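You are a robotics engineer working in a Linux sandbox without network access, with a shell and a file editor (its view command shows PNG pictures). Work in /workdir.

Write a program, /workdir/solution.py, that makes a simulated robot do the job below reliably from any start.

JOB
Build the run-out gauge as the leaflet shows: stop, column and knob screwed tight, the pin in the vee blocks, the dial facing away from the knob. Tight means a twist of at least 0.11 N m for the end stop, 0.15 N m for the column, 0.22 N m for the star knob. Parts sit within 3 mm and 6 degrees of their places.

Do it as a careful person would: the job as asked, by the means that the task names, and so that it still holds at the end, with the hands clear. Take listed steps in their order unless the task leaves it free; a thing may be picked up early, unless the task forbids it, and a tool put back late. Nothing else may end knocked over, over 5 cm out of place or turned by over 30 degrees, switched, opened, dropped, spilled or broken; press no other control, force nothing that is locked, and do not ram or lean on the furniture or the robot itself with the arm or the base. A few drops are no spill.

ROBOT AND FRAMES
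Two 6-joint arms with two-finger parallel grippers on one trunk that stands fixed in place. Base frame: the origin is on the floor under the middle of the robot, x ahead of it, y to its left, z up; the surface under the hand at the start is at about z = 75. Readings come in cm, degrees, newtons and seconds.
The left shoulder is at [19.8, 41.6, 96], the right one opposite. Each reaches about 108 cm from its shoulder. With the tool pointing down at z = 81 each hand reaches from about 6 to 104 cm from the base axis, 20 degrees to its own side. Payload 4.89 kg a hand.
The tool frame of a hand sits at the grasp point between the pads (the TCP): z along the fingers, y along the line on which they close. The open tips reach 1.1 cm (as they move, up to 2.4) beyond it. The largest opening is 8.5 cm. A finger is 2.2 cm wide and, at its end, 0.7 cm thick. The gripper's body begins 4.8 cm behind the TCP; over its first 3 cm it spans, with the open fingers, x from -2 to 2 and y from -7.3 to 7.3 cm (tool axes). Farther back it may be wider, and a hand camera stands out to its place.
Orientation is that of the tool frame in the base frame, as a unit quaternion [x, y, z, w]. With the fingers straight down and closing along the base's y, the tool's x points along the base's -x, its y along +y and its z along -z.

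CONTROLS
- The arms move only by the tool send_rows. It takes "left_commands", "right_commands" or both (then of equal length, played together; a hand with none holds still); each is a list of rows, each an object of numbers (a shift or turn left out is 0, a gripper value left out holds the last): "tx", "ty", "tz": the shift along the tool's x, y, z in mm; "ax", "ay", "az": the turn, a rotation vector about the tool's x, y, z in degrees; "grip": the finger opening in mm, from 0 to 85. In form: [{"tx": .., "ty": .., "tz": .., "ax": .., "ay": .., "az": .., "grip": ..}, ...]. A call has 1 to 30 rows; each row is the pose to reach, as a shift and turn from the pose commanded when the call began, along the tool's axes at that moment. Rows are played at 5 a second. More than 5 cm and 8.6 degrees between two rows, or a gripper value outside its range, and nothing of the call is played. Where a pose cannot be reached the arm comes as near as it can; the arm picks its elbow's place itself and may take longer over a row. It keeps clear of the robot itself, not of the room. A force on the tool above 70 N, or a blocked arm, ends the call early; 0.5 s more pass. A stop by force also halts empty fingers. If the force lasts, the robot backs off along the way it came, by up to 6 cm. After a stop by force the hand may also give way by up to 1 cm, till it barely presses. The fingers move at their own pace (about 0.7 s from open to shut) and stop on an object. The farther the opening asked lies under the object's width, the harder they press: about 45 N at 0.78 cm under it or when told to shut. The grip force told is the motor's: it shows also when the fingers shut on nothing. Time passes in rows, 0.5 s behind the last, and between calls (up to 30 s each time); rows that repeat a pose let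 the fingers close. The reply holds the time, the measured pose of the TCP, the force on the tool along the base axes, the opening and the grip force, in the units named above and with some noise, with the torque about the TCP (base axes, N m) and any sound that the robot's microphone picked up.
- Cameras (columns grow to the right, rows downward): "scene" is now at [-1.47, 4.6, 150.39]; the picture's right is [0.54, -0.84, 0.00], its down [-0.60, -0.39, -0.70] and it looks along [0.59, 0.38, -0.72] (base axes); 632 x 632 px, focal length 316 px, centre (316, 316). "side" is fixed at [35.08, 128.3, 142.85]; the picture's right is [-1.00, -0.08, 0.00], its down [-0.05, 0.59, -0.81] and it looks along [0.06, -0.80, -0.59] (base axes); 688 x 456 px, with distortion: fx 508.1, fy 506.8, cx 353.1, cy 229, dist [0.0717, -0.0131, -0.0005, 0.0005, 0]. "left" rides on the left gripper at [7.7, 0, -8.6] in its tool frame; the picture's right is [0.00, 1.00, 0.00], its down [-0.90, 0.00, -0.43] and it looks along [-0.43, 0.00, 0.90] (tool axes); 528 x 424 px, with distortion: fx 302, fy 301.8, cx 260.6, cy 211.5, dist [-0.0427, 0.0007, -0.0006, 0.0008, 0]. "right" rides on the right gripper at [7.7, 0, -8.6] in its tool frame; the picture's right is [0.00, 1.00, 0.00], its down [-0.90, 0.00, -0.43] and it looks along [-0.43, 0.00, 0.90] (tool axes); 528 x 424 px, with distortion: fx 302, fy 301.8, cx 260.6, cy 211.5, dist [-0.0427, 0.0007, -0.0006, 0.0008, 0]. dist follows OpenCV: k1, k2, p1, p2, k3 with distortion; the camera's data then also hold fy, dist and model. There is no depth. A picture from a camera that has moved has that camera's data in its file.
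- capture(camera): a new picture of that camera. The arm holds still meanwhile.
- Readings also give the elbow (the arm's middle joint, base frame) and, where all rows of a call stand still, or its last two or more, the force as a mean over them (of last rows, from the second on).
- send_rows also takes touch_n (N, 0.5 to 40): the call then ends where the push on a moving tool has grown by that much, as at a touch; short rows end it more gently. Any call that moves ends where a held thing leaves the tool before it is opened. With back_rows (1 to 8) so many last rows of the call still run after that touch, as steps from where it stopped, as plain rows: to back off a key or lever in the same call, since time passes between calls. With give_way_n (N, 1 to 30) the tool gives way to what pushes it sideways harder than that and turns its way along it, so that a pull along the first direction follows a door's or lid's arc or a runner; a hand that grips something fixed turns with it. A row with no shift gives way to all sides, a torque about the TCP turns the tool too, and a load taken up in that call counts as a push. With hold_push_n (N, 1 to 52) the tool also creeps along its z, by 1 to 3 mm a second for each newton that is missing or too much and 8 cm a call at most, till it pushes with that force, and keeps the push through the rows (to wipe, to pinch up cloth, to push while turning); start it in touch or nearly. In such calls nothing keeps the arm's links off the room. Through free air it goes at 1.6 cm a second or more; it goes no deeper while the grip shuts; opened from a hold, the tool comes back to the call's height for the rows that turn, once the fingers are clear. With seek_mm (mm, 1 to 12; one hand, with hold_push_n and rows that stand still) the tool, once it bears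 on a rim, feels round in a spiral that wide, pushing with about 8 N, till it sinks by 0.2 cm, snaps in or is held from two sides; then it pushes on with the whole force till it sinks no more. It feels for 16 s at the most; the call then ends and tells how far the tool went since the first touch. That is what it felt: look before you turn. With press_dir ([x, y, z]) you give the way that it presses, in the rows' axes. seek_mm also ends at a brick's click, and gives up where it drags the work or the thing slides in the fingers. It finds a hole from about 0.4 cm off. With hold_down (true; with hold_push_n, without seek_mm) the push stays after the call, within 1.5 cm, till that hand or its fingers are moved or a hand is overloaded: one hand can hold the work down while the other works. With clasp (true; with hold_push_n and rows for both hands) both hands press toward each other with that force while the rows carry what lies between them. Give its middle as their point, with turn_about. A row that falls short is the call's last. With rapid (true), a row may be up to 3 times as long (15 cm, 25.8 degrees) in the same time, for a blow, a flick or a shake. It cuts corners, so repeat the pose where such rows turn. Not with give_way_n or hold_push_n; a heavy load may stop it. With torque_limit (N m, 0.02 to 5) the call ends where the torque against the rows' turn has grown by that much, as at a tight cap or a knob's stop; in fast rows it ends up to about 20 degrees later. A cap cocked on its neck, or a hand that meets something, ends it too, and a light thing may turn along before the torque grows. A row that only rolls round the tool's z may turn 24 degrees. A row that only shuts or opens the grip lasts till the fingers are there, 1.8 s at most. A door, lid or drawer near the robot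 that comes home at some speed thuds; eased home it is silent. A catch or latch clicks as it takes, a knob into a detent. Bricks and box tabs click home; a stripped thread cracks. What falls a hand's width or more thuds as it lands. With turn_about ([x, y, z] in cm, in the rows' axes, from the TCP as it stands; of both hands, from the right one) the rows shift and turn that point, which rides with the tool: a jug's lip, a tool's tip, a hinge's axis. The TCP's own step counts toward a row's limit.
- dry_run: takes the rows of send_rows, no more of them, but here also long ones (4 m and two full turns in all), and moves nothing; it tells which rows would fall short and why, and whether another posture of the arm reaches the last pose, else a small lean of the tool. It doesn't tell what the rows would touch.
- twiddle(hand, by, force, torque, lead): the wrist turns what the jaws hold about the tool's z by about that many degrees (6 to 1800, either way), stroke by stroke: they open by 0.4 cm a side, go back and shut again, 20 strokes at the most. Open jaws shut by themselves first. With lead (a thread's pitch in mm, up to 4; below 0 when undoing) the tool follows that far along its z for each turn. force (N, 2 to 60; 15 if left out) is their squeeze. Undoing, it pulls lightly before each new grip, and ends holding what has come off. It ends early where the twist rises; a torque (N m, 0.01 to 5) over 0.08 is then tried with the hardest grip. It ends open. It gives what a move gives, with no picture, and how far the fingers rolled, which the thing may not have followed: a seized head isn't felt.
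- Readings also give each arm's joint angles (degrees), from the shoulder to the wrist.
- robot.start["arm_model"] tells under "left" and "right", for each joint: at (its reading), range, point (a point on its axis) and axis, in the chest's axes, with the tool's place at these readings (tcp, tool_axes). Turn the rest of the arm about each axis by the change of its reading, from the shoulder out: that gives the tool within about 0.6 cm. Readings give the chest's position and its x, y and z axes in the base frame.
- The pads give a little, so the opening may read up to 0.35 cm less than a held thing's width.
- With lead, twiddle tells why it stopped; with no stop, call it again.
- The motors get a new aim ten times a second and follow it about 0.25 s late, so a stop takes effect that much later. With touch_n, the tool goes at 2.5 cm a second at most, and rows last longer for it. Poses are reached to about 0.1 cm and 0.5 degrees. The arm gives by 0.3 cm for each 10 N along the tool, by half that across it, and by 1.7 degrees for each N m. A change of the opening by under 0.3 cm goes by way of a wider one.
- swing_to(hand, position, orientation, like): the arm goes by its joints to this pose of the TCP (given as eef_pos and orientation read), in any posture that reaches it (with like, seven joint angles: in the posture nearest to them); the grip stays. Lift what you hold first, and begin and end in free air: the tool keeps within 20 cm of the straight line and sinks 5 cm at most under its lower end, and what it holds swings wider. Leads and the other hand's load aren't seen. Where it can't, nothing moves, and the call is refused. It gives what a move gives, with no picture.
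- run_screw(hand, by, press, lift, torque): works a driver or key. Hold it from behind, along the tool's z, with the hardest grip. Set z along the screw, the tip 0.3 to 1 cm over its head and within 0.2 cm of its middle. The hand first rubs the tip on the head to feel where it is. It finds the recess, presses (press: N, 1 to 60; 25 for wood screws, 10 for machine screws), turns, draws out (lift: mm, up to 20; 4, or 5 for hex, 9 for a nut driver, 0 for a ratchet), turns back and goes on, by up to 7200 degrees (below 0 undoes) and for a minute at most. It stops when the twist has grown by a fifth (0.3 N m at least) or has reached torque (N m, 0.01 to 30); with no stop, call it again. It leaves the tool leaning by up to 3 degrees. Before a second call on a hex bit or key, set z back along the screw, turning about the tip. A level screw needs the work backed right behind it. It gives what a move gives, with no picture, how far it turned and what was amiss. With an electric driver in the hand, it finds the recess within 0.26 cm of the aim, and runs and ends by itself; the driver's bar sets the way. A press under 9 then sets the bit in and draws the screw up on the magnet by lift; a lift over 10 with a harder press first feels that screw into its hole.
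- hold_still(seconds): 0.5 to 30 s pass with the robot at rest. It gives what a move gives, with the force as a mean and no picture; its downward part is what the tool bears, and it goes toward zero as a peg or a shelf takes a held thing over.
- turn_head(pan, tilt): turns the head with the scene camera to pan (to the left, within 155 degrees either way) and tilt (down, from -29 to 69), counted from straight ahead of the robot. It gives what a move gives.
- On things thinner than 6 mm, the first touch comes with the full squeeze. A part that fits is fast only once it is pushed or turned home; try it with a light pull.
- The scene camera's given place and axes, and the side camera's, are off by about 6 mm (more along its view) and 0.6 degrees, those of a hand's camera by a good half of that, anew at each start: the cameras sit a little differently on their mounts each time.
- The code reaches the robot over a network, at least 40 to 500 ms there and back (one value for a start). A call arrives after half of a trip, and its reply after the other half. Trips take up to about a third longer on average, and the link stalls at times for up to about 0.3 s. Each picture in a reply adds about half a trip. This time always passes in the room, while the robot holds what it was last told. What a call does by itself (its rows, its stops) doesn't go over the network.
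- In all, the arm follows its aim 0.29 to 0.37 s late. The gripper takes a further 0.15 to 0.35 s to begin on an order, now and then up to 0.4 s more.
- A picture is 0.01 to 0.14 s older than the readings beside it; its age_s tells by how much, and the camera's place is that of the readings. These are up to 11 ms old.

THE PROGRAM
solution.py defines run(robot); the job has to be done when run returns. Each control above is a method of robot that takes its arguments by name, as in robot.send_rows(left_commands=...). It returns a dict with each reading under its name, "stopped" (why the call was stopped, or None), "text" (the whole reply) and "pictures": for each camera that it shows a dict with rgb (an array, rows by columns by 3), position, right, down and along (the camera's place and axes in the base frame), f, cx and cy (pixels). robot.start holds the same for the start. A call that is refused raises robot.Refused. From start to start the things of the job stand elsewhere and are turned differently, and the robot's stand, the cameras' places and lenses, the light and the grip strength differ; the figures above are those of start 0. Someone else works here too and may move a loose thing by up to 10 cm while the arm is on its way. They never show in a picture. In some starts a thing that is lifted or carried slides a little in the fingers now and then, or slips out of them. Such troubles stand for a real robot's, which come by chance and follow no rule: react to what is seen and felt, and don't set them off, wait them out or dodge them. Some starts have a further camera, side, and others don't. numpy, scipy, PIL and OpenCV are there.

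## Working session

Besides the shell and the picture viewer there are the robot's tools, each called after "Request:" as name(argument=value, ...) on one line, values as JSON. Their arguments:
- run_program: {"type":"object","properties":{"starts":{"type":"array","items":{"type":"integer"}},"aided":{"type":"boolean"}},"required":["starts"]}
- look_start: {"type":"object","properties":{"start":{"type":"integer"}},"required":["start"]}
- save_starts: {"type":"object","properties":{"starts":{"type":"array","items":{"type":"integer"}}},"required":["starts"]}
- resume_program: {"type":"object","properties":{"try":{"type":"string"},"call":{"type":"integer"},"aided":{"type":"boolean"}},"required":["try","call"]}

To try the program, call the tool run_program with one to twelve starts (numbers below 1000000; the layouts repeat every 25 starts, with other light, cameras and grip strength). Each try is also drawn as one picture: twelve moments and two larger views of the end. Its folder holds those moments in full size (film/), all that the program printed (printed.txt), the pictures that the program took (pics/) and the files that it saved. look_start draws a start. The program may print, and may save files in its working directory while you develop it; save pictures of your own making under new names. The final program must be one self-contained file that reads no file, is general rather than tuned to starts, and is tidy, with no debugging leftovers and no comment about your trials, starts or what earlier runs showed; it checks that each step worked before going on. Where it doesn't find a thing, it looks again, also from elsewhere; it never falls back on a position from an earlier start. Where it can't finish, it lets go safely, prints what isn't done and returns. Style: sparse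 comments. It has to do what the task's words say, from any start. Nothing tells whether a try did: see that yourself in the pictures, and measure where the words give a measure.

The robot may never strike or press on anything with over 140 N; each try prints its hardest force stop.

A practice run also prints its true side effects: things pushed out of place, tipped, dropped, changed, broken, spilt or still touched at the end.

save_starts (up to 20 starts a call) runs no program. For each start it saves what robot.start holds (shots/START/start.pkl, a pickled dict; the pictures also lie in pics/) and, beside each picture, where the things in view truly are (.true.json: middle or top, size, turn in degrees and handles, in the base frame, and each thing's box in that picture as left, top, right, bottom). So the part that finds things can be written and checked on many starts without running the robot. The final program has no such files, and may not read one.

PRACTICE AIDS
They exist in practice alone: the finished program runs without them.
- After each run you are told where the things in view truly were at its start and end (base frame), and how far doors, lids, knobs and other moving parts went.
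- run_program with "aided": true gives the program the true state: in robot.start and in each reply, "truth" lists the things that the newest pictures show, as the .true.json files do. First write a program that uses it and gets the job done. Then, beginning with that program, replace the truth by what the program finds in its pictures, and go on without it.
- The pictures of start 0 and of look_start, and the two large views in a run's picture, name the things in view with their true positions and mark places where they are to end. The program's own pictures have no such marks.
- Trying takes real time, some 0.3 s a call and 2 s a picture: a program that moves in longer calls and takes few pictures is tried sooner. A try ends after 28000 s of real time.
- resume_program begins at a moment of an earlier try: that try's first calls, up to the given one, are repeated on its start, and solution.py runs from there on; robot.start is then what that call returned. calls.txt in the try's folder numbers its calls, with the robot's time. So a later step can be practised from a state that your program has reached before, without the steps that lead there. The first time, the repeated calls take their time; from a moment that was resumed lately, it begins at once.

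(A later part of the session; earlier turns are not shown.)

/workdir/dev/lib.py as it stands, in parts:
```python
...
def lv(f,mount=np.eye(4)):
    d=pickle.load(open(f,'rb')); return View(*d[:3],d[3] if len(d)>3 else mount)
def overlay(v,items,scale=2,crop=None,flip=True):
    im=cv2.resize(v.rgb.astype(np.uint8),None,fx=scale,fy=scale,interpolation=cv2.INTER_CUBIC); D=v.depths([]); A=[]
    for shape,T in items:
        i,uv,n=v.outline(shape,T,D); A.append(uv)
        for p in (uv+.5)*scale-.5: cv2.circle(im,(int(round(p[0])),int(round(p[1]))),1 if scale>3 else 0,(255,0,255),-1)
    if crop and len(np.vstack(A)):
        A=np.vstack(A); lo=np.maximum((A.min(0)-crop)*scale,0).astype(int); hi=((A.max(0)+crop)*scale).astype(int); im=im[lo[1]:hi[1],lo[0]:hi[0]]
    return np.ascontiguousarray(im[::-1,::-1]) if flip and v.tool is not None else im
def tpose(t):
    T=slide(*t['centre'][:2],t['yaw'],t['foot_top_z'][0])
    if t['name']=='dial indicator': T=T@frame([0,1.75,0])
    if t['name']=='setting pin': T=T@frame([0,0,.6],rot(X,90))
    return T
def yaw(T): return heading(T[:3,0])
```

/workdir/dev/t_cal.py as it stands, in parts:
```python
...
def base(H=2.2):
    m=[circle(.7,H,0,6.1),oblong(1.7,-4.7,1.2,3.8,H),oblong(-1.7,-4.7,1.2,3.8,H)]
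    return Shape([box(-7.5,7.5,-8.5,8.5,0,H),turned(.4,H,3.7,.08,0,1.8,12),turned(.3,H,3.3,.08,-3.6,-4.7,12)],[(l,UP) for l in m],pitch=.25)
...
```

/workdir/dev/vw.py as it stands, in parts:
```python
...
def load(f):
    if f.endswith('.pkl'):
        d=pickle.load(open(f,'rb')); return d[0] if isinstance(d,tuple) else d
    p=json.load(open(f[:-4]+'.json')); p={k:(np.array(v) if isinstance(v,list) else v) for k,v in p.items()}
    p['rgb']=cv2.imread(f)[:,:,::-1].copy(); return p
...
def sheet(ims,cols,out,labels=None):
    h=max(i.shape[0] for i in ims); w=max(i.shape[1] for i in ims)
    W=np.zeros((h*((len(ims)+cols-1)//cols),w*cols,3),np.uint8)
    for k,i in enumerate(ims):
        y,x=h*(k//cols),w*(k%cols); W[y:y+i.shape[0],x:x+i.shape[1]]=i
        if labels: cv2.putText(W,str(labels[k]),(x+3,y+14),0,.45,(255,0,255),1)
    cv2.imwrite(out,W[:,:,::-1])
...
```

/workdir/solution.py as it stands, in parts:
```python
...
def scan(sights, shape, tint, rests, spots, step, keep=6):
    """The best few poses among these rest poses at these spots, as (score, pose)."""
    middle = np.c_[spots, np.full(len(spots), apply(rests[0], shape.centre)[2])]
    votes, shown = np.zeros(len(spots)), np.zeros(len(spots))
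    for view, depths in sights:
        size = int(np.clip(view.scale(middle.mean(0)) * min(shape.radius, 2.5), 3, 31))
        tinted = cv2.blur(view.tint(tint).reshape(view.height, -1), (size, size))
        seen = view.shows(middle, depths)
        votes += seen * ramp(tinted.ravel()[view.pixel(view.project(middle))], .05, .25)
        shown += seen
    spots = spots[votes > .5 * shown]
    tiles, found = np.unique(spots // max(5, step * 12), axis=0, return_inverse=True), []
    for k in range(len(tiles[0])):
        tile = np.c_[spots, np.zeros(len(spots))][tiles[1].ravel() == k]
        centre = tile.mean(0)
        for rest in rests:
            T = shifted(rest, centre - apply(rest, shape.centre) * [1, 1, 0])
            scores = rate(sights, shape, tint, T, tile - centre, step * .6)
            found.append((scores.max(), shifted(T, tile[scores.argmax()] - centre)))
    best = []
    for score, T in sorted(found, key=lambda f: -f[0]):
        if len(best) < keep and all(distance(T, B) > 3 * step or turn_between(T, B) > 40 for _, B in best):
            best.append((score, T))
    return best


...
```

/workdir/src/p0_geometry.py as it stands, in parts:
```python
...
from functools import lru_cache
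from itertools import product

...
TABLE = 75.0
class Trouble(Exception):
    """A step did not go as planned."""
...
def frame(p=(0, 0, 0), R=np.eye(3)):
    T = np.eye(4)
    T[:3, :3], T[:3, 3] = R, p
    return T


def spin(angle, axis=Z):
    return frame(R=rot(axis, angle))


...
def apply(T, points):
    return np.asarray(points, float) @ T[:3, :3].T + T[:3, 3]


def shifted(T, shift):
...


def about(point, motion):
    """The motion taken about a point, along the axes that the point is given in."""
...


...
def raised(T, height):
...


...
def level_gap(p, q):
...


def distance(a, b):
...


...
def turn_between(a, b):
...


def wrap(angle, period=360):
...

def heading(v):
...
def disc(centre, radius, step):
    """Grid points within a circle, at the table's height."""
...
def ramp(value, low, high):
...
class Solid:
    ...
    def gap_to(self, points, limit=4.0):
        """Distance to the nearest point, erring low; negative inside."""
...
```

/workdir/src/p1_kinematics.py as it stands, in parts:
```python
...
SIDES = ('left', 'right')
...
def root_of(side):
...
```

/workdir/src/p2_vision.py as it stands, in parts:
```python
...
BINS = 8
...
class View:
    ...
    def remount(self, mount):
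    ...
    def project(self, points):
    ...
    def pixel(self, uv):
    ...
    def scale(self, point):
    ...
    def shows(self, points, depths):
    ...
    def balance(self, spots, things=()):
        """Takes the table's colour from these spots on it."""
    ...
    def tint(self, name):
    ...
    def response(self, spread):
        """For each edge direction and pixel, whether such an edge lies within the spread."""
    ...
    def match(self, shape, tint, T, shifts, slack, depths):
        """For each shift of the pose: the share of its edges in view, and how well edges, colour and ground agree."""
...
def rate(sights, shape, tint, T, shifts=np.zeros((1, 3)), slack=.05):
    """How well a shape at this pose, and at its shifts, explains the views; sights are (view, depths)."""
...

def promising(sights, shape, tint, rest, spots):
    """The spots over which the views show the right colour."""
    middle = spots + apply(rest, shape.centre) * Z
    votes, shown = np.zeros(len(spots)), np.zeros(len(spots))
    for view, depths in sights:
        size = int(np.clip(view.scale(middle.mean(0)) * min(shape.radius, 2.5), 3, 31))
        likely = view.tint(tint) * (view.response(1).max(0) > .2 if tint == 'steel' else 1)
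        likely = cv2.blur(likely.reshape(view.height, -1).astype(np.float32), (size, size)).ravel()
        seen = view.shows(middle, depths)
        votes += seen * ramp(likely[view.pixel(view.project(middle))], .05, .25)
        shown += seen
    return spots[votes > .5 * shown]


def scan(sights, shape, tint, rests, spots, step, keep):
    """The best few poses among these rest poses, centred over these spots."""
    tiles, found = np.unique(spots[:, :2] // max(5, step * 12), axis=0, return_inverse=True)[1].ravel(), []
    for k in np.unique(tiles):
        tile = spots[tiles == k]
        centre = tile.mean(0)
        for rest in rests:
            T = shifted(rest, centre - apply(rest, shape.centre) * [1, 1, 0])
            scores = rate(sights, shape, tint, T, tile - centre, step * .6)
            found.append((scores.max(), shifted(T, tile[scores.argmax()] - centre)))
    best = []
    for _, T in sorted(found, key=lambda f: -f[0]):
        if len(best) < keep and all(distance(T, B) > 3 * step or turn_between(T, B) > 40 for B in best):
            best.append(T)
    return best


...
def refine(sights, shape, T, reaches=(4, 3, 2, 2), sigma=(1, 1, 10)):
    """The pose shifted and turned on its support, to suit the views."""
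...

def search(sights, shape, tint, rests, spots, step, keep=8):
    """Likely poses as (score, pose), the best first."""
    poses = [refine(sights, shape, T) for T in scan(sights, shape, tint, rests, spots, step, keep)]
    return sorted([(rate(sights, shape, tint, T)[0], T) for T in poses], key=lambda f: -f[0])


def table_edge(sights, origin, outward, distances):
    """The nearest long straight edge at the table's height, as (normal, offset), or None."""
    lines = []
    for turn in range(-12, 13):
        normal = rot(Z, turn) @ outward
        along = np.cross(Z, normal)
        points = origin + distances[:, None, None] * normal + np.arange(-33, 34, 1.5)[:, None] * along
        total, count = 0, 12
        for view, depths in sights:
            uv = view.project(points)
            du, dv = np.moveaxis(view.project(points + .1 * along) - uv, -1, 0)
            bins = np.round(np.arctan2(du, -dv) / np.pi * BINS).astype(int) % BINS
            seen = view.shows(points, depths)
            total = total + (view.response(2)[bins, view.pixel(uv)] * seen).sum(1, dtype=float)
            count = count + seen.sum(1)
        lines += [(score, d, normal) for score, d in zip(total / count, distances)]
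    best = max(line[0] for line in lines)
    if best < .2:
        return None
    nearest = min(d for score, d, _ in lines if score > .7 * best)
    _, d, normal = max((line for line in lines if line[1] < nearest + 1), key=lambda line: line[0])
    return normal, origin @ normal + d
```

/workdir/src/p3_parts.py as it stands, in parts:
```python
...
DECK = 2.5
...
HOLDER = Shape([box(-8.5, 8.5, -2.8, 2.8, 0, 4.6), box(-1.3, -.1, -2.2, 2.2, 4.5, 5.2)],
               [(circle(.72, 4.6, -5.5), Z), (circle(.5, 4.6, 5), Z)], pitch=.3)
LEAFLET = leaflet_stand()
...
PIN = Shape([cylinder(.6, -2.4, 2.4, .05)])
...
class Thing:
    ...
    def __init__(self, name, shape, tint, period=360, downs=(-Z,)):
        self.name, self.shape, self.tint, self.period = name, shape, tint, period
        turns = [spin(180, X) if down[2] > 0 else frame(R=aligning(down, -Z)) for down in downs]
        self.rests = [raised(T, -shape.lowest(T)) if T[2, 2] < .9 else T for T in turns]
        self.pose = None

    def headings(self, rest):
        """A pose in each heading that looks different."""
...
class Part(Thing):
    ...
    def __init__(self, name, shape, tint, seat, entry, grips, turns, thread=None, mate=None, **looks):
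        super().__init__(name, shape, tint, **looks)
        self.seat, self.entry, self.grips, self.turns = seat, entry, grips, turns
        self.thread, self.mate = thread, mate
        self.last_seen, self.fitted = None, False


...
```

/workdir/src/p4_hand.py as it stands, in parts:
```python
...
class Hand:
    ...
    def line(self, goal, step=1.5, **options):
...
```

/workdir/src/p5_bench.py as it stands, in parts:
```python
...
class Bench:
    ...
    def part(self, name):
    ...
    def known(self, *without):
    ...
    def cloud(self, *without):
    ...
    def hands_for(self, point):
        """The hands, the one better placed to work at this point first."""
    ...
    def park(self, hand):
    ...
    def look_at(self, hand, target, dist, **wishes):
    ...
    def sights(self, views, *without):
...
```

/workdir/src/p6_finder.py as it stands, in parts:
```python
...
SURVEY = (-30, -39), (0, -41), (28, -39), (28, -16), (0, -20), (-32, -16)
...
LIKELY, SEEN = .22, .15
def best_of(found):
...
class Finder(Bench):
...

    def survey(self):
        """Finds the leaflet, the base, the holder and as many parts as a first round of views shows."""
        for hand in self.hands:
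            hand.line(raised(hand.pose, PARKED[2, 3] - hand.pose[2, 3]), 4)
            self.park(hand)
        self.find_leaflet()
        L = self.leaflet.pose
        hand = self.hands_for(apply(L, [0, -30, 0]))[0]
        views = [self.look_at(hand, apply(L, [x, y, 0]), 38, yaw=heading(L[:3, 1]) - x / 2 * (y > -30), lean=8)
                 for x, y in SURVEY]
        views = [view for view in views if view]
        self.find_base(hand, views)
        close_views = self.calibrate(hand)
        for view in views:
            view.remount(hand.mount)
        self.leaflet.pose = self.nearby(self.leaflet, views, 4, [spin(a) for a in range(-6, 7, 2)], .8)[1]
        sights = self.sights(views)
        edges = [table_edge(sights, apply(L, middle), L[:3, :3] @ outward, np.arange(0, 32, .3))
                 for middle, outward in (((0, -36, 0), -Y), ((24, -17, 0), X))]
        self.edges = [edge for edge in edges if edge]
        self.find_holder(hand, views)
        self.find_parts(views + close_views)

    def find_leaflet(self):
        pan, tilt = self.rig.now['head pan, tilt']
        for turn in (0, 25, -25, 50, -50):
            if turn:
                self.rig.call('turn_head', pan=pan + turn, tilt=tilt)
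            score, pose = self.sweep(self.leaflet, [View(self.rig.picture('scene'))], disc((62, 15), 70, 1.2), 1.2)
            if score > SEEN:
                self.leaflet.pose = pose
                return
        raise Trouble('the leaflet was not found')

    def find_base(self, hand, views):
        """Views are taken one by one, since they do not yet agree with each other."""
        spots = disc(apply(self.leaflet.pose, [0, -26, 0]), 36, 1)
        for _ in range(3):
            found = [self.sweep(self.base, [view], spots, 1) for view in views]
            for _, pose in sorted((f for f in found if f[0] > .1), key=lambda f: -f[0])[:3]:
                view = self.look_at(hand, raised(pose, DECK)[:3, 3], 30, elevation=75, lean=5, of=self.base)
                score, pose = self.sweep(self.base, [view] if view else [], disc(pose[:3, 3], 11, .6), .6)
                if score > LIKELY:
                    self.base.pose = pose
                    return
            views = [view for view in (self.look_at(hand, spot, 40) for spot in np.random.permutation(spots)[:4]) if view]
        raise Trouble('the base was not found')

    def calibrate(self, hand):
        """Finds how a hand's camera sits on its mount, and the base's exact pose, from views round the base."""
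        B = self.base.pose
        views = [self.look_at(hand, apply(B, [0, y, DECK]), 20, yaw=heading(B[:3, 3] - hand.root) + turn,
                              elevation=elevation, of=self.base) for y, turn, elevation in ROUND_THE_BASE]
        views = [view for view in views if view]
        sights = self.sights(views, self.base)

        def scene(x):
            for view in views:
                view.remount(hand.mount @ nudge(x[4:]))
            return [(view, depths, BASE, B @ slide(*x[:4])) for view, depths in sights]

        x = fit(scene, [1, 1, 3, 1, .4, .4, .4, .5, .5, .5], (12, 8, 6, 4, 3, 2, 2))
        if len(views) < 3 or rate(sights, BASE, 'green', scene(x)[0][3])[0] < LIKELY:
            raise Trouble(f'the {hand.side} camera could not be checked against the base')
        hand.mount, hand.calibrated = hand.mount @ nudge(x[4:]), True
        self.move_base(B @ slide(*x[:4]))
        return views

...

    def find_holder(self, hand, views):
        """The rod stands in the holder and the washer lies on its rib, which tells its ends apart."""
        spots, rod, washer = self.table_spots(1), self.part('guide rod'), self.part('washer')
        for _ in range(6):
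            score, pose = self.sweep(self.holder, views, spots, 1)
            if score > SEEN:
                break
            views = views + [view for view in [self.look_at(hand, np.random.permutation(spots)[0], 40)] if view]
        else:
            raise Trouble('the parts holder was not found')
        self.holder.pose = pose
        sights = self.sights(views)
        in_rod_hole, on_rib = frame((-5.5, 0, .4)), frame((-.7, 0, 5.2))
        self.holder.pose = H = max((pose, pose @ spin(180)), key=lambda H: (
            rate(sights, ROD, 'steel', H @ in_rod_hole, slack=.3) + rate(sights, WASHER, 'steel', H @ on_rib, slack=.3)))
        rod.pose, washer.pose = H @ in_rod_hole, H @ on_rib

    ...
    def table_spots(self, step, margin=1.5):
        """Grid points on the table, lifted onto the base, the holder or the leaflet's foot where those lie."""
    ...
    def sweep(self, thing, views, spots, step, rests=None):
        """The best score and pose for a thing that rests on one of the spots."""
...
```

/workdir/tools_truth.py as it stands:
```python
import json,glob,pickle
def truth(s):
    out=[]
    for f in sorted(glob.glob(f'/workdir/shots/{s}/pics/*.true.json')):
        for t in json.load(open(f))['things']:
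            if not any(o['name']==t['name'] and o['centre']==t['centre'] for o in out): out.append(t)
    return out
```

```bash
cat /tmp/a.txt /tmp/b.txt; top -bn1 | head -12
```

```text
3 leaflet 0.30 4.81/0 12s
  base ['0.06 15.11/28', '0.55 0.24/0', '0.58 0.38/0', '0.44 0.26/0', '0.05 13.47/76'] 28s
  base rate [0.62]
  leaflet 0.06 4.03/1
  edges [(267, np.float64(48.6)), (-2, np.float64(51.3))] 31s
  holder 0.29 0.21/0
   stop 0.70 e0.12 | column 0.36 e0.11 | rod 0.23 e0.25 | block 0.40 e0.06 | block 0.40 e0.05 | pin 0.23 e26.89 | spacer 0.67 e0.03 | spacer 0.48 e0.13 | arm 0.52 e0.12 0 | washer 0.21 e0.15 | knob 0.35 e0.08 | stem bush MISSING | indicator 0.40 e0.14 1 249s
8 leaflet 0.56 1.04/1 11s
  base ['0.15 7.47/90', '0.37 9.73/180', '0.43 0.15/0', '0.07 29.35/1', '0.43 0.11/0', '0.34 0.16/0'] 27s
  base rate [0.65]
  leaflet 0.32 0.55/0
  edges [(-91, np.float64(49.2)), (-1, np.float64(43.2))] 31s
  holder 0.43 0.12/0
   stop 0.76 e0.11 | column 0.38 e0.09 | rod 0.19 e0.11 | block 0.42 e0.11 | block 0.38 e0.12 | pin 0.41 e43.15 | spacer 0.68 e0.03 | spacer 0.73 e0.03 | arm 0.61 e0.08 0 | washer 0.46 e0.14 | knob 0.41 e0.10 | bush 0.65 e0.08 | dial indicator MISSING 231s
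24 leaflet 0.33 3.69/1 10s
  base ['0.06 16.34/41', '0.36 1.02/0', '0.25 0.82/0', '0.35 0.34/0', '0.05 23.24/43'] 24s
  base rate [0.62]
  leaflet 0.35 0.56/1
  edges [(264, np.float64(57.7)), (-6, np.float64(48.1))] 26s
  holder 0.09 Traceback (most recent call last):
  File "/workdir/dev/t_survey.py", line 20, in <module>
    print('  holder %.2f'%f.sweep(f.holder,V,f.table_spots(1),1)[0],end=' '); f.find_holder(None,V); print(err(f.holder.pose,'parts holder'))
                                                                              ~~~~~~~~~~~~~^^^^^^^^
  File "/workdir/src/p6_finder.py", line 100, in find_holder
    views = views + [view for view in [self.look_at(hand, np.random.permutation(spots)[0], 40)] if view]
                                       ~~~~~~~~~~~~^^^^^^^^^^^^^^^^^^^^^^^^^^^^^^^^^^^^^^^^^^^
  File "/workdir/src/p5_bench.py", line 85, in look_at
    for _, T in zip(range(6), self.viewpoints(hand, target, dist, **wishes)):
                ~~~^^^^^^^^^^^^^^^^^^^^^^^^^^^^^^^^^^^^^^^^^^^^^^^^^^^^^^^^^
  File "/workdir/src/p5_bench.py", line 71, in viewpoints
    yaw = heading(target - hand.root) if yaw is None else yaw
                           ^^^^^^^^^
AttributeError: 'NoneType' object has no attribute 'root'
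top - 21:10:42 up  2:03,  0 users,  load average: 1.34, 1.57, 1.07
Tasks: 76 total, 2 running, 74 sleep, 0 d-sleep, 0 stopped, 0 zombie
%Cpu(s): 50.0 us,  2.3 sy,  0.0 ni, 43.2 id,  2.3 wa,  0.0 hi,  0.0 si,  2.3 st 
MiB Mem :   3987.3 total,   2940.8 free,    979.3 used,    285.2 buff/cache     
MiB Swap:      0.0 total,      0.0 free,      0.0 used.   3008.0 avail Mem 

  PID USER      PR  NI    VIRT    RES    SHR S  %CPU  %MEM     TIME+ COMMAND
 2791 agent     20   0 1141704 684524  49316 R  96.8  16.8   9:39.22 python3.13
  440 root      20   0   54668  41312   5632 S   4.8   1.0   1:08.84 python3.13
    1 root      10 -10   67828  13212   9876 S   0.0   0.3   0:27.55 process_a+
    2 root      20   0       0      0      0 S   0.0   0.0   0:00.00 kthreadd
    3 root      20   0       0      0      0 S   0.0   0.0   0:00.00 pool_work+
```

```bash
cd /workdir && kill -- -$(cat /tmp/bash_jobs.1000/34b12d3d8032/pid); cat /tmp/a.txt; cat > dev/t_x.py <<'EOF'
exec(open('/workdir/dev/lib.py').read())
class R: start={}
ims=[]
for s in (3,8):
    d=sorted(glob.glob(f'runs/*_start{s}/survey0.pkl'))[-1][:-11]; TL=pickle.load(open(d+'truth.pkl','rb')); TT={t['name']:tpose(t) for t in TL}
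    f=Finder(R); v=lv(d+'scene.pkl')
    sc,L=f.sweep(f.leaflet,[v],disc(TT['leaflet'][:3,3],8,1.2),1.2); print(sc,apply(inv(TT['leaflet']),L[:3,3]))
    ims.append(overlay(v,[(LEAFLET,L)],3,10)[:424,:528]); ims.append(overlay(v,[(LEAFLET,TT['leaflet'])],3,10)[:424,:528])
    side=min(SIDES,key=lambda h:norm((apply(TT['leaflet'],[0,-30,0])-root_of(h))[:2]))
    M,B=pickle.load(open(d+f'mount{side}.pkl','rb')); f.base.pose=B; f.leaflet.pose=L=TT['leaflet']; f.holder.pose=TT['parts holder']
    V=[lv(x,M) for x in sorted(glob.glob(d+'survey*.pkl'))+sorted(glob.glob(d+f'cal{side}*.pkl'))]
    for v in V: v.balance(apply(L,WORK_AREA),f.known())
    f.edges=[(-L[:3,1],-L[:3,1]@L[:3,3]+48.6),(L[:3,0],L[:3,0]@L[:3,3]+(51 if s==3 else 43))]
    S=f.sights(V); p=f.part('setting pin'); sp=f.table_spots(.5)
    for q in f.parts: 
        near=promising(S,q.shape,q.tint,q.rests[0],sp); print(q.name,len(near),len(np.unique(near[:,:2]//6,axis=0)),len(q.headings(q.rests[0])),end='; ')
    near=promising(S,p.shape,p.tint,p.rests[0],sp)
    c=search(S,p.shape,p.tint,p.headings(p.rests[0]),near,.5)
    for sc,T in c: print(s,'%.2f'%sc,apply(inv(L),T[:3,3]),distance(T,TT['setting pin']))
    for sc,T in [c[0],(0,TT['setting pin'])]:
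        W=sorted([(v.match(PIN,'steel',T,np.zeros((1,3)),.05,D),k) for k,(v,D) in enumerate(S)],key=lambda m:-m[0][0][0]*(m[0][1][0]+.01)); print([(round(m[0][0][0],2),round(m[0][1][0],2)) for m in W[:5]])
        ims.append(overlay(V[W[0][1]],[(PIN,T)],4,40)[:424,:528])
sheet(ims,4,'pics/a.png')
EOF
time python3 dev/t_x.py
```

```text
0.30323650378169853 [ 1.56 -4.54  0.  ]
end stop 1099 27 1; column 4328 97 7; guide rod 4297 96 1; vee block 2467 76 13; vee block 2467 76 13; setting pin 4798 108 23; thick spacer 42 4 1; thin spacer 32 2 1; gauge arm 1251 31 52; washer 3589 105 1; star knob 2499 78 4; stem bush 1020 25 1; dial indicator 13801 154 41; 3 0.33 [-18.68  -9.15   0.9 ] 26.493759037668116
3 0.33 [-18.67  -9.14   0.9 ] 26.495372140231456
3 0.24 [ 19.28 -19.71   0.6 ] 43.829201819036385
3 0.17 [-21.47 -35.46   0.6 ] 0.14533435910070944
3 0.17 [ 12.51 -28.58   0.6 ] 34.810600373447464
3 0.17 [-21.47 -35.45   0.6 ] 0.14785901484450367
3 0.15 [ 12.53 -28.62   0.6 ] 34.8267301452616
3 0.13 [ 19.28 -19.76   0.6 ] 43.81488202694171
[(np.float64(0.89), np.float64(0.31)), (np.float64(0.88), np.float64(0.31)), (np.float64(0.53), np.float64(0.42)), (np.float64(0.56), np.float64(0.33)), (np.float64(0.11), np.float64(0.04))]
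[(np.float64(0.73), np.float64(0.39)), (np.float64(1.0), np.float64(0.21)), (np.float64(0.53), np.float64(0.36)), (np.float64(1.0), np.float64(0.14)), (np.float64(0.2), np.float64(0.5))]
0.5543825625261782 [0.04 1.04 0.  ]
end stop 706 17 1; column 3527 81 7; guide rod 3556 80 1; vee block 1739 63 13; vee block 1739 63 13; setting pin 3699 95 23; thick spacer 43 4 1; thin spacer 34 2 1; gauge arm 873 20 52; washer 2838 90 1; star knob 1759 65 4; stem bush 664 17 1; dial indicator 14801 161 41; 8 0.33 [-22.43 -33.99   0.6 ] 0.15442667130775914
8 0.33 [-22.43 -33.99   0.6 ] 0.15353492704927893
8 0.31 [10.33 -9.    0.9 ] 41.27486498820553
8 0.28 [-17.86  -8.95   0.9 ] 25.597211397368618
8 0.26 [17.52 -8.99  0.9 ] 47.18125883087198
8 0.25 [ 1.64 -8.96  0.9 ] 34.81782892008301
8 0.23 [ 19.31 -23.5    0.6 ] 43.05453759127735
8 0.11 [ 19.3  -23.51   0.6 ] 43.03757401689663
[(np.float64(1.0), np.float64(0.41)), (np.float64(1.0), np.float64(0.36)), (np.float64(1.0), np.float64(0.3)), (np.float64(0.61), np.float64(0.47)), (np.float64(0.36), np.float64(0.57))]
[(np.float64(1.0), np.float64(0.51)), (np.float64(1.0), np.float64(0.5)), (np.float64(1.0), np.float64(0.44)), (np.float64(0.53), np.float64(0.52)), (np.float64(1.0), np.float64(0.19))]
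real	1m33.475s
user	1m32.280s
sys	0m1.050s
```

View /workdir/pics/a.png

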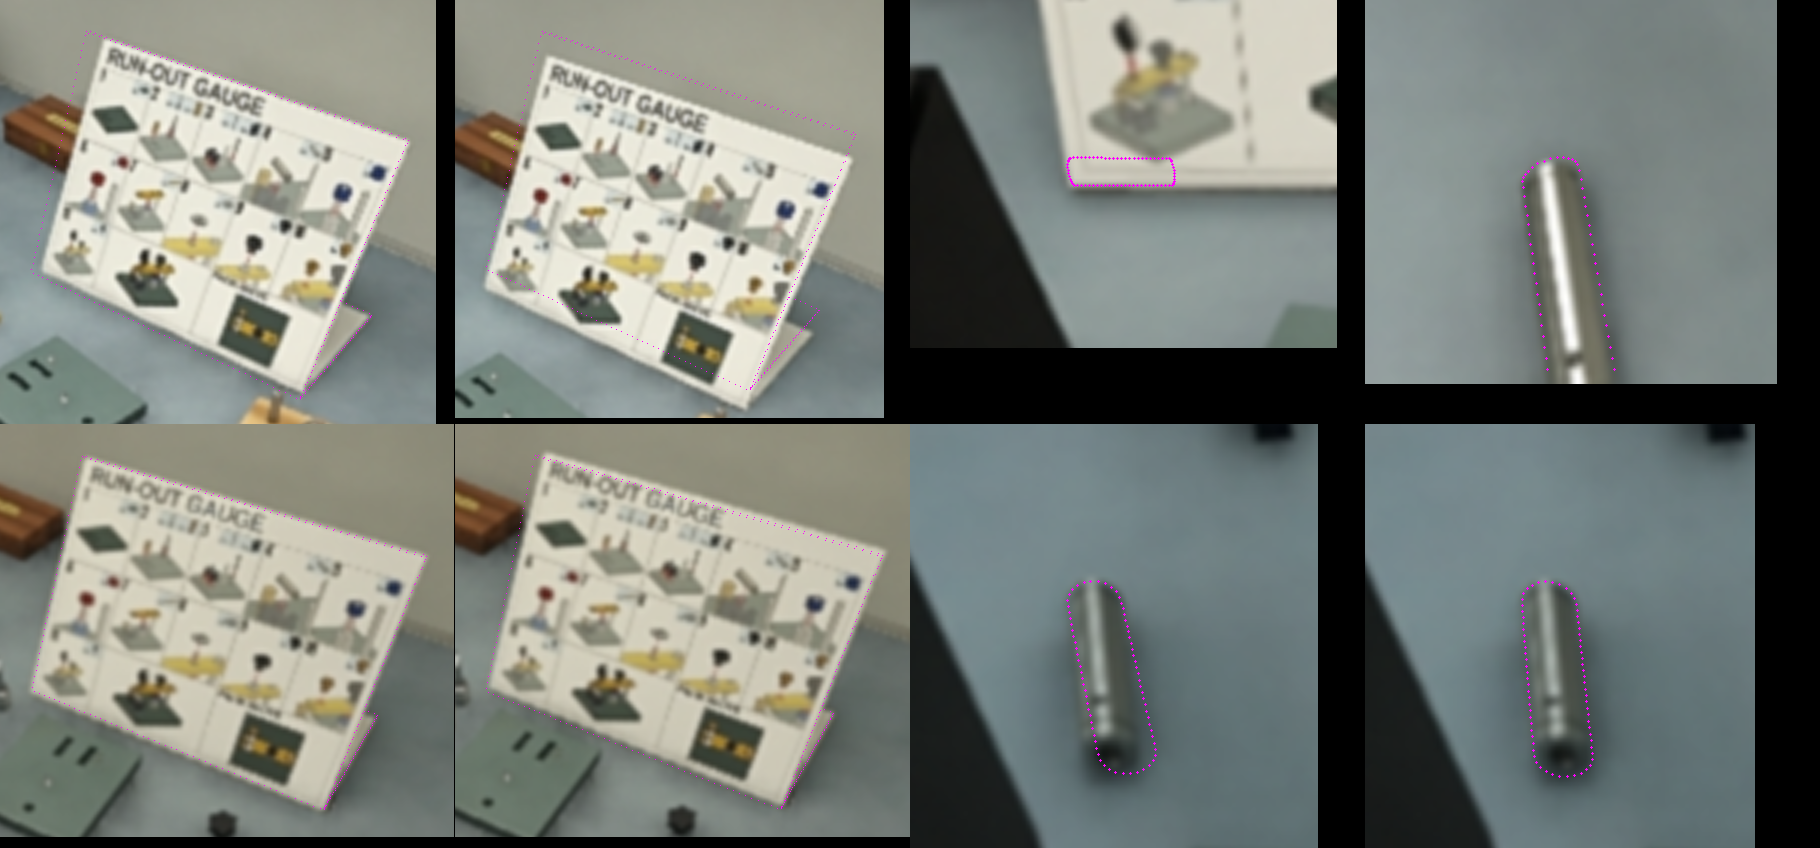

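```bash
cd /workdir && python3 - <<'EOF'
def sub(path, old, new):
    s=open(path).read(); assert s.count(old)==1,(path,old,s.count(old)); open(path,'w').write(s.replace(old,new))
def between(path,a,b,new):
    s=open(path).read(); i=s.index(a); j=s.index(b,i) if b else len(s); open(path,'w').write(s[:i]+new+s[j:])
sub('src/p0_geometry.py','from itertools import product','from itertools import chain, product')
p='src/p2_vision.py'
between(p,'def promising(','def scan(','''def promising(sights, shape, tint, rest, spots):
    """The spots over which the views show the right colour, with edges all round."""
    middle = spots + apply(rest, shape.centre) * Z
    votes, shown = np.zeros(len(spots)), np.zeros(len(spots))
    for view, depths in sights:
        seen = view.shows(middle, depths)
        if seen.any():
            size = int(np.clip(view.scale(middle[seen].mean(0)) * min(shape.radius, 3), 3, 41))
            likely = cv2.blur(ramp(view.tint(tint), .4, .7).reshape(view.height, -1).astype(np.float32), (size, size))
            for edges in view.response(1).reshape(BINS // 2, 2, view.height, -1) > .25:
                likely *= cv2.dilate(edges.any(0).astype(np.uint8), np.ones((2 * size + 3,) * 2))
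            votes += seen * ramp(likely.ravel()[view.pixel(view.project(middle))], .1, .3)
            shown += seen
    return spots[votes > .6 * shown]


''')
sub(p,'''    for _, T in sorted(found, key=lambda f: -f[0]):
        if len(best) < keep and all(''','''    for score, T in sorted(found, key=lambda f: -f[0]):
        if score > .05 and len(best) < keep and all(''')
between(p,'def search(','def table_edge(','''def sharpen(sights, shape, tint, T, step, swing):
    """The best of a fine grid of poses round this one, refined."""
    centre, shifts = apply(T, shape.centre), disc((0, 0), step, step / 4.01) * [1, 1, 0]
    poses = [about(centre, spin(a)) @ T for a in np.linspace(-swing, swing, 7 if swing else 1)]
    scores = np.array([rate(sights, shape, tint, P, shifts, step / 6) for P in poses])
    k, j = np.unravel_index(scores.argmax(), scores.shape)
    return refine(sights, shape, shifted(poses[k], shifts[j]), (3, 2, 2))


def search(sights, shape, tint, rests, spots, step, keep=6):
    """Likely poses as (score, pose)."""
    swing = .8 * turn_between(*rests[:2]) if len(rests) > 1 else 0
    poses = [sharpen(sights, shape, tint, T, step, swing) for T in scan(sights, shape, tint, rests, spots, step, keep)]
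    return [(rate(sights, shape, tint, T)[0], T) for T in poses]


''')
p='src/p3_parts.py'
sub(p,"        self.pose = None\n","        self.pose = self.last_seen = None\n")
sub(p,"        self.last_seen, self.fitted = None, False\n","        self.fitted = False\n")
p='src/p6_finder.py'
between(p,'    def survey(self):','    def find_leaflet','''    def survey(self):
        """Finds the leaflet, the base, the holder and as many parts as a first round of views shows."""
        for hand in self.hands:
            hand.line(raised(hand.pose, PARKED[2, 3] - hand.pose[2, 3]), 4)
            self.park(hand)
        self.find_leaflet()
        L = self.leaflet.pose
        hand = self.hands_for(apply(L, [0, -30, 0]))[0]
        views = [self.look_at(hand, apply(L, [x, y, 0]), 38, yaw=heading(L[:3, 1]) - x / 2 * (y > -30), lean=8)
                 for x, y in SURVEY]
        views = [view for view in views if view]
        self.recognise(self.leaflet, views, 8, least=.05)
        self.find_edges(views)
        self.hunt(self.base, views)
        close_views = self.calibrate(hand)
        for view in views:
            view.remount(hand.mount)
        self.recognise(self.leaflet, views, 2)
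        self.find_holder(views + close_views)
        self.find_parts(views + close_views)

''')
between(p,'    def find_base(','    def calibrate','''    def find_edges(self, views):
        L, sights = self.leaflet.pose, self.sights(views)
        edges = [table_edge(sights, apply(L, middle), L[:3, :3] @ outward, np.arange(0, 32, .3))
                 for middle, outward in (((0, -38, 0), -Y), ((24, -17, 0), X))]
        self.edges = [edge for edge in edges if edge]

''')
between(p,'    def find_holder(',None,'''    def find_holder(self, views):
        """The rod stands in the holder and the washer lies on its rib, which tells its ends apart."""
        views = [self.hunt(self.holder, views)]
        pose, sights = self.holder.pose, self.sights(views, self.holder)
        rod, washer = self.part('guide rod'), self.part('washer')
        in_hole, on_rib = frame((-5.5, 0, .4)), frame((-.7, 0, 5.2))

        def evidence(H):
            self.holder.pose = H
            rod.pose, washer.pose = H @ in_hole, H @ on_rib
            return sum(self.nearby(part, views, .4)[0] for part in (rod, washer))

        evidence(max((pose, refine(sights, HOLDER, pose @ spin(180))), key=evidence))

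    def find_parts(self, views):
        """Each spot goes to the kind of part that explains it best."""
        spots, sights, found = self.table_spots(.5), self.sights(views), []
        spots = spots[spots[:, 2] < TABLE + 1]
        for part in {part.name: part for part in self.parts if part.pose is None}.values():
            near = promising(sights, part.shape, part.tint, part.rests[0], spots)
            found += [(*f, part.name) for f in search(sights, part.shape, part.tint, part.headings(part.rests[0]), near, .5)]
        for score, pose, name in sorted(found, key=lambda f: -f[0]):
            part = next((part for part in self.parts if part.name == name and part.pose is None), None)
            if part and score > LIKELY and self.vacant(part, pose):
                part.pose = pose

    def vacant(self, thing, pose):
        return thing.shape.gap_to(apply(inv(raised(pose, .3)), self.cloud(thing))) > -.2

    def table_spots(self, step, margin=1.5):
        """Grid points on the table, lifted onto the base, the holder or the leaflet's foot where those lie."""
        spots = apply(self.leaflet.pose, np.mgrid[-58:48:step, -60:14:step, 0:1].reshape(3, -1).T)
        for normal, offset in self.edges:
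            spots = spots[spots @ normal < offset - margin]
        for thing, size, height in ((self.leaflet, (21, 9.5), .3), (self.base, (7.5, 8.5), DECK), (self.holder, (8.5, 2.8), 4.6)):
            if thing.pose is not None:
                spots[(abs(apply(inv(thing.pose), spots)[:, :2]) < size).all(1), 2] += height
        return spots

    def sweep(self, thing, views, spots, step, rests=None):
        """The best score and pose for a thing that rests on one of the spots."""
        sights, found = self.sights(views, thing), []
        for rest in rests or thing.rests[:1]:
            near = promising(sights, thing.shape, thing.tint, rest, spots)
            found += search(sights, thing.shape, thing.tint, thing.headings(rest), near, step, keep=4)
        return best_of(f for f in found if self.vacant(thing, f[1]))

    def nearby(self, thing, views, radius):
        """The best score and pose, in any heading, close to where a thing is thought to be."""
        step, rests = max(.25, radius / 10), thing.headings(raised(thing.pose, -TABLE))
        spots = disc(apply(thing.pose, thing.shape.centre), radius, step)
        return best_of(search(self.sights(views, thing), thing.shape, thing.tint, rests, spots, step, keep=3))

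    def recognise(self, thing, views, radius=1.2, least=SEEN):
        """Corrects a thing's pose; false if it is not there."""
        score, pose = self.nearby(thing, views, radius)
        if score > least:
            thing.pose = pose
        return score > least

    def hunt(self, thing, views=()):
        """Finds a thing in these views or in new ones, and returns the closer view that confirmed it."""
        large = thing.shape.radius > 8
        rests = thing.rests[:1] if thing.last_seen is None else thing.rests
        origin = apply(self.leaflet.pose, [0, -22, 0]) if thing.last_seen is None else thing.last_seen
        step, refuted = 1 if large else .5, []
        spots = self.table_spots(step)
        for view in chain(views, self.roam(origin, views)):
            score, pose = self.sweep(thing, [view], spots, step, rests)
            if score > SEEN and all(distance(pose, T) > 1.5 for T in refuted):
                thing.pose, centre = pose, apply(pose, thing.shape.centre)
                closer = self.look_anyhow(centre, 30 if large else 21, 30, lean=3, of=thing)
                if closer and self.recognise(thing, [closer], 11 if large else 1.5, LIKELY) and self.vacant(thing, thing.pose):
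                    return closer
                thing.pose = None
                refuted.append(pose)
        raise Trouble(f'the {thing.name} was not found')

    def roam(self, origin, views):
        """New views of the table, outward from a point, and then again from other sides."""
        spots = self.table_spots(2, 4)
        for turn in (0, 70, -70):
            unseen = ~np.any([np.zeros(len(spots), bool)] + [self.covers(v, spots) for v in views if not turn], axis=0)
            for _ in range(14):
                if not unseen.any():
                    break
                crowd = cKDTree(spots[unseen]).query_ball_point(spots[unseen], 8, return_length=True)
                target = spots[unseen][(level_gap(spots[unseen], origin) - crowd / 8).argmin()]
                unseen &= level_gap(spots, target) > 4
                view = self.look_anyhow(target, 30, turn, lean=6)
                if view:
                    unseen &= ~self.covers(view, spots)
                    yield view

    def covers(self, view, spots):
        """Which spots a view shows large enough, with room round them."""
        depths = view.depths(self.known())
        shown = [view.shows(spots + .8 * Z + 1.5 * way, depths) for way in (X, Y, -X, -Y)]
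        return np.all(shown, axis=0) & (norm(spots - view.eye, axis=1) < 50)

    def look_anyhow(self, target, dist, turn, **wishes):
        for hand in self.hands_for(target):
            view = self.look_at(hand, target, dist, yaw=heading(target - hand.root) + turn, **wishes)
            if view:
                return view
        return None
''')
EOF
cat > dev/t_survey.py <<'EOF'
exec(open('/workdir/dev/lib.py').read())
class R: start={}
for s in map(int,sys.argv[1:]):
    d=sorted(glob.glob(f'runs/*_start{s}/survey0.pkl'))[-1][:-11]; TL=pickle.load(open(d+'truth.pkl','rb')); TT={t['name']:tpose(t) for t in TL}
    f=Finder(R); t0=time.time(); tm=lambda:'%.0fs'%(time.time()-t0)
    sc,L=f.sweep(f.leaflet,[lv(d+'scene.pkl')],disc((62,15),70,1.2),1.2); f.leaflet.pose=L
    err=lambda T,n:'%.2f/%.0f'%(distance(T,TT[n]),turn_between(T,TT[n])) if T is not None else 'none'
    print(s,'leaflet %.2f'%sc,err(L,'leaflet'),tm(),end=' ')
    side=min(SIDES,key=lambda h:norm((apply(TT['leaflet'],[0,-30,0])-root_of(h))[:2]))
    V=[lv(x) for x in sorted(glob.glob(d+'survey*.pkl'))]; C=[lv(x) for x in sorted(glob.glob(d+f'cal{side}*.pkl'))]
    for v in V+C: v.balance(apply(L,WORK_AREA),f.known())
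    sc,L=f.nearby(f.leaflet,V,8); f.leaflet.pose=L; print('-> %.2f'%sc,err(L,'leaflet'),tm())
    f.find_edges(V); print('  edges',[(round(wrap(heading(e[0])-yaw(L))),round(float(e[1]-L[:3,3]@e[0]),1)) for e in f.edges],end=' ')
    print('base',['%.2f %s'%(sc,err(T,'gauge base')) for sc,T in [f.sweep(f.base,[v],f.table_spots(1),1) for v in V]],tm())
    M,B=pickle.load(open(d+f'mount{side}.pkl','rb')); f.base.pose=B
    for v in V+C: v.remount(M)
    H=[f.sweep(f.holder,[v],f.table_spots(1),1) for v in V+C]; print('  holder',['%.2f %s'%(sc,err(T,'parts holder')) for sc,T in H if sc],tm())
    k=np.argmax([h[0] for h in H]); f.holder.pose=H[k][1]; f.hunt=lambda *a:(V+C)[k]; f.find_holder(V)
    f.find_parts(V+C); out=[]
    for p in f.parts:
        if p.pose is None: out.append(p.name+' MISSING'); continue
        c=[tpose(t) for t in TL if t['name']==p.name]; T=min(c,key=lambda T:distance(T,p.pose))
        out.append('%s %.2f e%.2f'%(p.name.split()[-1],rate(f.sights(V+C,p),p.shape,p.tint,p.pose)[0],distance(T,p.pose))+(' %.0f'%turn_between(T,p.pose) if p.period==360 else ''))
    print('  ',' | '.join(out),tm(),flush=True)
EOF
(timeout 550 python3 dev/t_survey.py 0 7 18 > /tmp/a.txt 2>&1 & timeout 550 python3 dev/t_survey.py 3 8 24 > /tmp/b.txt 2>&1; wait); cat /tmp/a.txt /tmp/b.txt
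```

```text
0 leaflet 0.39 0.23/0 6s -> 0.26 0.21/0 13s
  edges [(-88, 47.6), (2, 42.6)] base ['0.27 0.95/0', '0.42 0.79/0', '0.34 1.14/1', '0.19 6.12/67', '0.38 0.37/0', '0.07 6.74/113'] 20s
  holder ['0.08 8.49/40', '0.35 0.15/0', '0.34 0.30/180', '0.35 0.14/0', '0.50 0.03/0', '0.09 47.82/139', '0.04 8.04/31', '0.05 7.57/45', '0.10 7.38/45', '0.10 46.95/176'] 29s
   stop 0.71 e0.05 | column 0.32 e0.07 | rod 0.17 e0.08 | block 0.40 e0.10 | block 0.33 e0.09 | pin 0.33 e0.17 | spacer 0.73 e0.05 | spacer 0.50 e0.02 | arm 0.54 e0.16 0 | washer 0.25 e0.06 | knob 0.41 e0.04 | bush 0.35 e0.05 | indicator 0.40 e0.09 3 164s
7 leaflet 0.42 3.61/1 6s -> 0.23 0.31/0 12s
  edges [(-94, 55.3), (-4, 51.5)] base ['0.06 7.76/89', '0.40 0.10/1', '0.48 0.48/1', '0.12 4.99/178', '0.54 0.45/0', '0.00 none'] 18s
  holder ['0.08 90.07/171', '0.12 0.30/179', '0.49 0.21/0', '0.27 0.06/0', '0.07 40.82/138', '0.16 90.38/8', '0.03 40.13/130', '0.10 4.61/1', '0.12 0.52/0', '0.10 48.34/47'] 28s
   stop 0.62 e0.09 | column 0.34 e0.02 | rod 0.19 e0.21 | block 0.42 e0.08 | block 0.38 e0.08 | pin 0.30 e0.02 | spacer 0.30 e0.05 | thin spacer MISSING | arm 0.53 e0.05 0 | washer 0.19 e0.18 | knob 0.44 e0.05 | bush 0.33 e0.09 | indicator 0.25 e0.11 0 155s
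18 leaflet 0.42 1.67/0 7s -> 0.43 0.40/0 15s
  edges [(-93, 54.1), (-3, 44.1)] base ['0.19 11.17/2', '0.05 5.82/77', '0.06 7.71/79', '0.04 9.24/165', '0.07 6.29/179', '0.11 11.41/117'] 20s
  holder ['0.04 80.13/168', '0.38 0.16/2', '0.36 0.08/0', '0.59 0.10/0', '0.38 0.05/0', '0.09 80.10/3', '0.01 21.60/108', '0.05 22.41/178', '0.03 7.13/51', '0.10 29.93/3'] 34s
   stop 0.70 e0.02 | column 0.40 e0.02 | rod 0.18 e0.14 | block 0.37 e0.02 | block 0.32 e0.02 | pin 0.27 e0.23 | spacer 0.51 e0.09 | spacer 0.66 e0.03 | arm 0.61 e0.06 1 | washer 0.50 e0.11 | knob 0.35 e0.10 | bush 0.56 e0.04 | indicator 0.35 e0.07 4 160s
3 leaflet 0.31 4.87/0 9s -> 0.13 2.78/179 13s
  edges [(-89, 58.4), (9, 25.5)] base ['0.00 none', '0.05 26.33/99', '0.07 25.75/75', '0.08 32.07/130', '0.02 24.42/68'] 16s
  holder ['0.06 19.85/175', '0.08 24.17/95', '0.05 38.04/51'] 19s
   end stop MISSING | column MISSING | rod 0.00 e16.20 | vee block MISSING | vee block MISSING | setting pin MISSING | thick spacer MISSING | thin spacer MISSING | gauge arm MISSING | washer 0.07 e23.07 | star knob MISSING | stem bush MISSING | dial indicator MISSING 82s
8 leaflet 0.56 1.04/1 7s -> 0.34 0.42/0 13s
  edges [(-92, 48.5), (-2, 43.5)] base ['0.13 7.72/88', '0.40 0.15/0', '0.43 0.14/0', '0.00 none', '0.45 0.11/0', '0.38 0.16/0'] 20s
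  holder ['0.07 71.61/172', '0.33 0.15/1', '0.46 0.15/0', '0.49 0.06/0', '0.25 0.17/0', '0.08 71.79/94', '0.02 48.69/82', '0.05 51.16/89', '0.01 47.87/89', '0.04 53.11/32', '0.04 39.53/171', '0.04 37.27/16'] 32s
   stop 0.76 e0.11 | column 0.38 e0.09 | rod 0.18 e0.05 | block 0.42 e0.11 | block 0.40 e0.12 | pin 0.42 e0.01 | spacer 0.68 e0.03 | spacer 0.74 e0.03 | arm 0.56 e0.08 0 | washer 0.45 e0.10 | knob 0.43 e0.10 | bush 0.66 e0.09 | dial indicator MISSING 158s
24 leaflet 0.45 4.87/2 8s -> 0.19 1.33/2 14s
  edges [(-94, 55.6), (-3, 48.0)] base ['0.00 none', '0.36 1.02/0', '0.54 0.24/1', '0.08 7.21/83', '0.00 none'] 18s
  holder ['0.11 91.10/68', '0.32 0.16/0', '0.11 87.49/4', '0.03 38.53/59', '0.12 7.13/13'] 27s
   end stop MISSING | column 0.41 e0.13 | rod 0.13 e0.19 | block 0.35 e0.10 | block 0.29 e0.14 | pin 0.46 e57.25 | spacer 0.60 e0.09 | thin spacer MISSING | arm 0.38 e0.17 0 | washer 0.26 e0.15 | star knob MISSING | bush 0.57 e0.21 | indicator 0.34 e0.26 170 133s
```

```bash
cd /workdir && cat > dev/t_x.py <<'EOF'
exec(open('/workdir/dev/lib.py').read())
class R: start={}
s=24
d=sorted(glob.glob(f'runs/*_start{s}/survey0.pkl'))[-1][:-11]; TL=pickle.load(open(d+'truth.pkl','rb')); TT={t['name']:tpose(t) for t in TL}
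f=Finder(R)
side=min(SIDES,key=lambda h:norm((apply(TT['leaflet'],[0,-30,0])-root_of(h))[:2]))
M,B=pickle.load(open(d+f'mount{side}.pkl','rb')); f.base.pose=B; f.leaflet.pose=L=TT['leaflet']; f.holder.pose=TT['parts holder']
V=[lv(x,M) for x in sorted(glob.glob(d+'survey*.pkl'))+sorted(glob.glob(d+f'cal{side}*.pkl'))]
for v in V: v.balance(apply(L,WORK_AREA),f.known())
f.find_edges(V[:5]); S=f.sights(V); sp=f.table_spots(.5)
import cProfile,pstats
pr=cProfile.Profile(); pr.enable()
for q in {p.name:p for p in f.parts}.values():
    if q.name in('guide rod','washer'): continue
    t0=time.time(); near=promising(S,q.shape,q.tint,q.rests[0],sp); t1=time.time(); c=search(S,q.shape,q.tint,q.headings(q.rests[0]),near,.5)
    print(q.name,len(near),len(np.unique(near[:,:2]//6,axis=0)),len(q.headings(q.rests[0])),'%.1f %.1f'%(t1-t0,time.time()-t1),'near true',len(near) and level_gap(near,apply(TT[q.name],q.shape.centre)).min().round(1),['%.2f %.1f'%(sc,distance(T,TT[q.name])) for sc,T in c])
pr.disable(); pstats.Stats(pr).sort_stats('tottime').print_stats(12)
for n in ('end stop','star knob','thin spacer'):
    q=f.part(n); print(n,apply(inv(L),TT[n][:3,3]),[(k,v.shows(apply(TT[n],[q.shape.centre]),D)[0],np.round(v.match(q.shape,q.tint,TT[n],np.zeros((1,3)),.1,D),2).ravel().tolist()) for k,(v,D) in enumerate(S) if v.shows(apply(TT[n],[q.shape.centre]),D)[0]])
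EOF
python3 dev/t_x.py 2>&1 | cut -c1-250
```

```text
end stop 318 13 1 2.5 5.9 near true 15.0 ['0.25 35.3', '0.12 17.5', '0.04 69.7', '0.05 27.1', '0.04 39.2', '0.03 70.1']
column 7059 119 7 0.5 16.5 near true 0.3 ['0.41 0.1', '0.38 0.1', '0.12 15.1', '0.07 42.8', '0.04 35.0', '0.06 46.1']
vee block 846 43 13 0.4 6.5 near true 0.2 ['0.35 18.3', '0.30 0.1', '0.14 16.5', '0.08 25.9', '0.15 57.8', '0.07 35.5']
setting pin 5619 112 23 0.2 36.1 near true 0.1 ['0.27 0.2', '0.31 0.4', '0.20 45.0', '0.18 45.0', '0.31 28.7', '0.34 28.8']
thick spacer 38 2 1 0.4 0.5 near true 0.2 ['0.63 0.1']
thin spacer 0 0 1 0.5 0.0 near true 0 []
gauge arm 388 15 52 0.3 15.2 near true 0.3 ['0.38 0.2', '0.36 0.2', '0.20 2.4', '0.21 6.6', '0.12 1.1', '0.10 1.4']
star knob 767 38 4 0.3 3.7 near true 0.6 ['0.11 36.7', '0.06 22.9', '0.10 22.7', '0.07 62.9', '0.12 36.8', '0.33 0.1']
stem bush 338 16 1 0.3 1.1 near true 0.1 ['0.54 0.2', '0.06 42.3', '0.04 88.6', '0.08 88.8', '0.05 52.0', '0.06 18.3']
dial indicator 2004 67 41 0.5 41.8 near true 3.0 ['0.32 0.3', '0.14 40.4', '0.12 40.5', '0.07 53.5', '0.11 41.7', '0.11 38.9']
         12956325 function calls in 133.258 seconds

   Ordered by: internal time
   List reduced from 188 to 12 due to restriction <12>

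   ncalls  tottime  percall  cumtime  percall filename:lineno(function)
    55094   41.633    0.001  114.037    0.002 /workdir/src/p2_vision.py:196(match)
   698842    8.331    0.000    8.331    0.000 {method 'reduce' of 'numpy.ufunc' objects}
   337642    6.530    0.000    6.530    0.000 {method 'astype' of 'numpy.ndarray' objects}
   223049    5.241    0.000    5.241    0.000 /workdir/src/p2_vision.py:104(project)
   189774    3.656    0.000    3.849    0.000 /workdir/src/p0_geometry.py:52(apply)
    57005    3.618    0.000   14.527    0.000 /workdir/src/p2_vision.py:172(trace)
     8547    3.558    0.000    4.508    0.001 /workdir/src/p0_geometry.py:165(hides)
     7992    2.995    0.000  121.714    0.015 /workdir/src/p2_vision.py:215(rate)
    57265    2.388    0.000    8.306    0.000 /workdir/src/p2_vision.py:108(pixel)


end stop [  5.78 -49.98   0.  ] [(1, np.True_, [1.0, 0.36]), (4, np.True_, [1.0, 0.0])]
star knob [ -5.69 -50.47   0.  ] [(1, np.True_, [1.0, 0.4])]
thin spacer [ 37.98 -31.57   0.  ] [(4, np.True_, [1.0, 0.0])]
```

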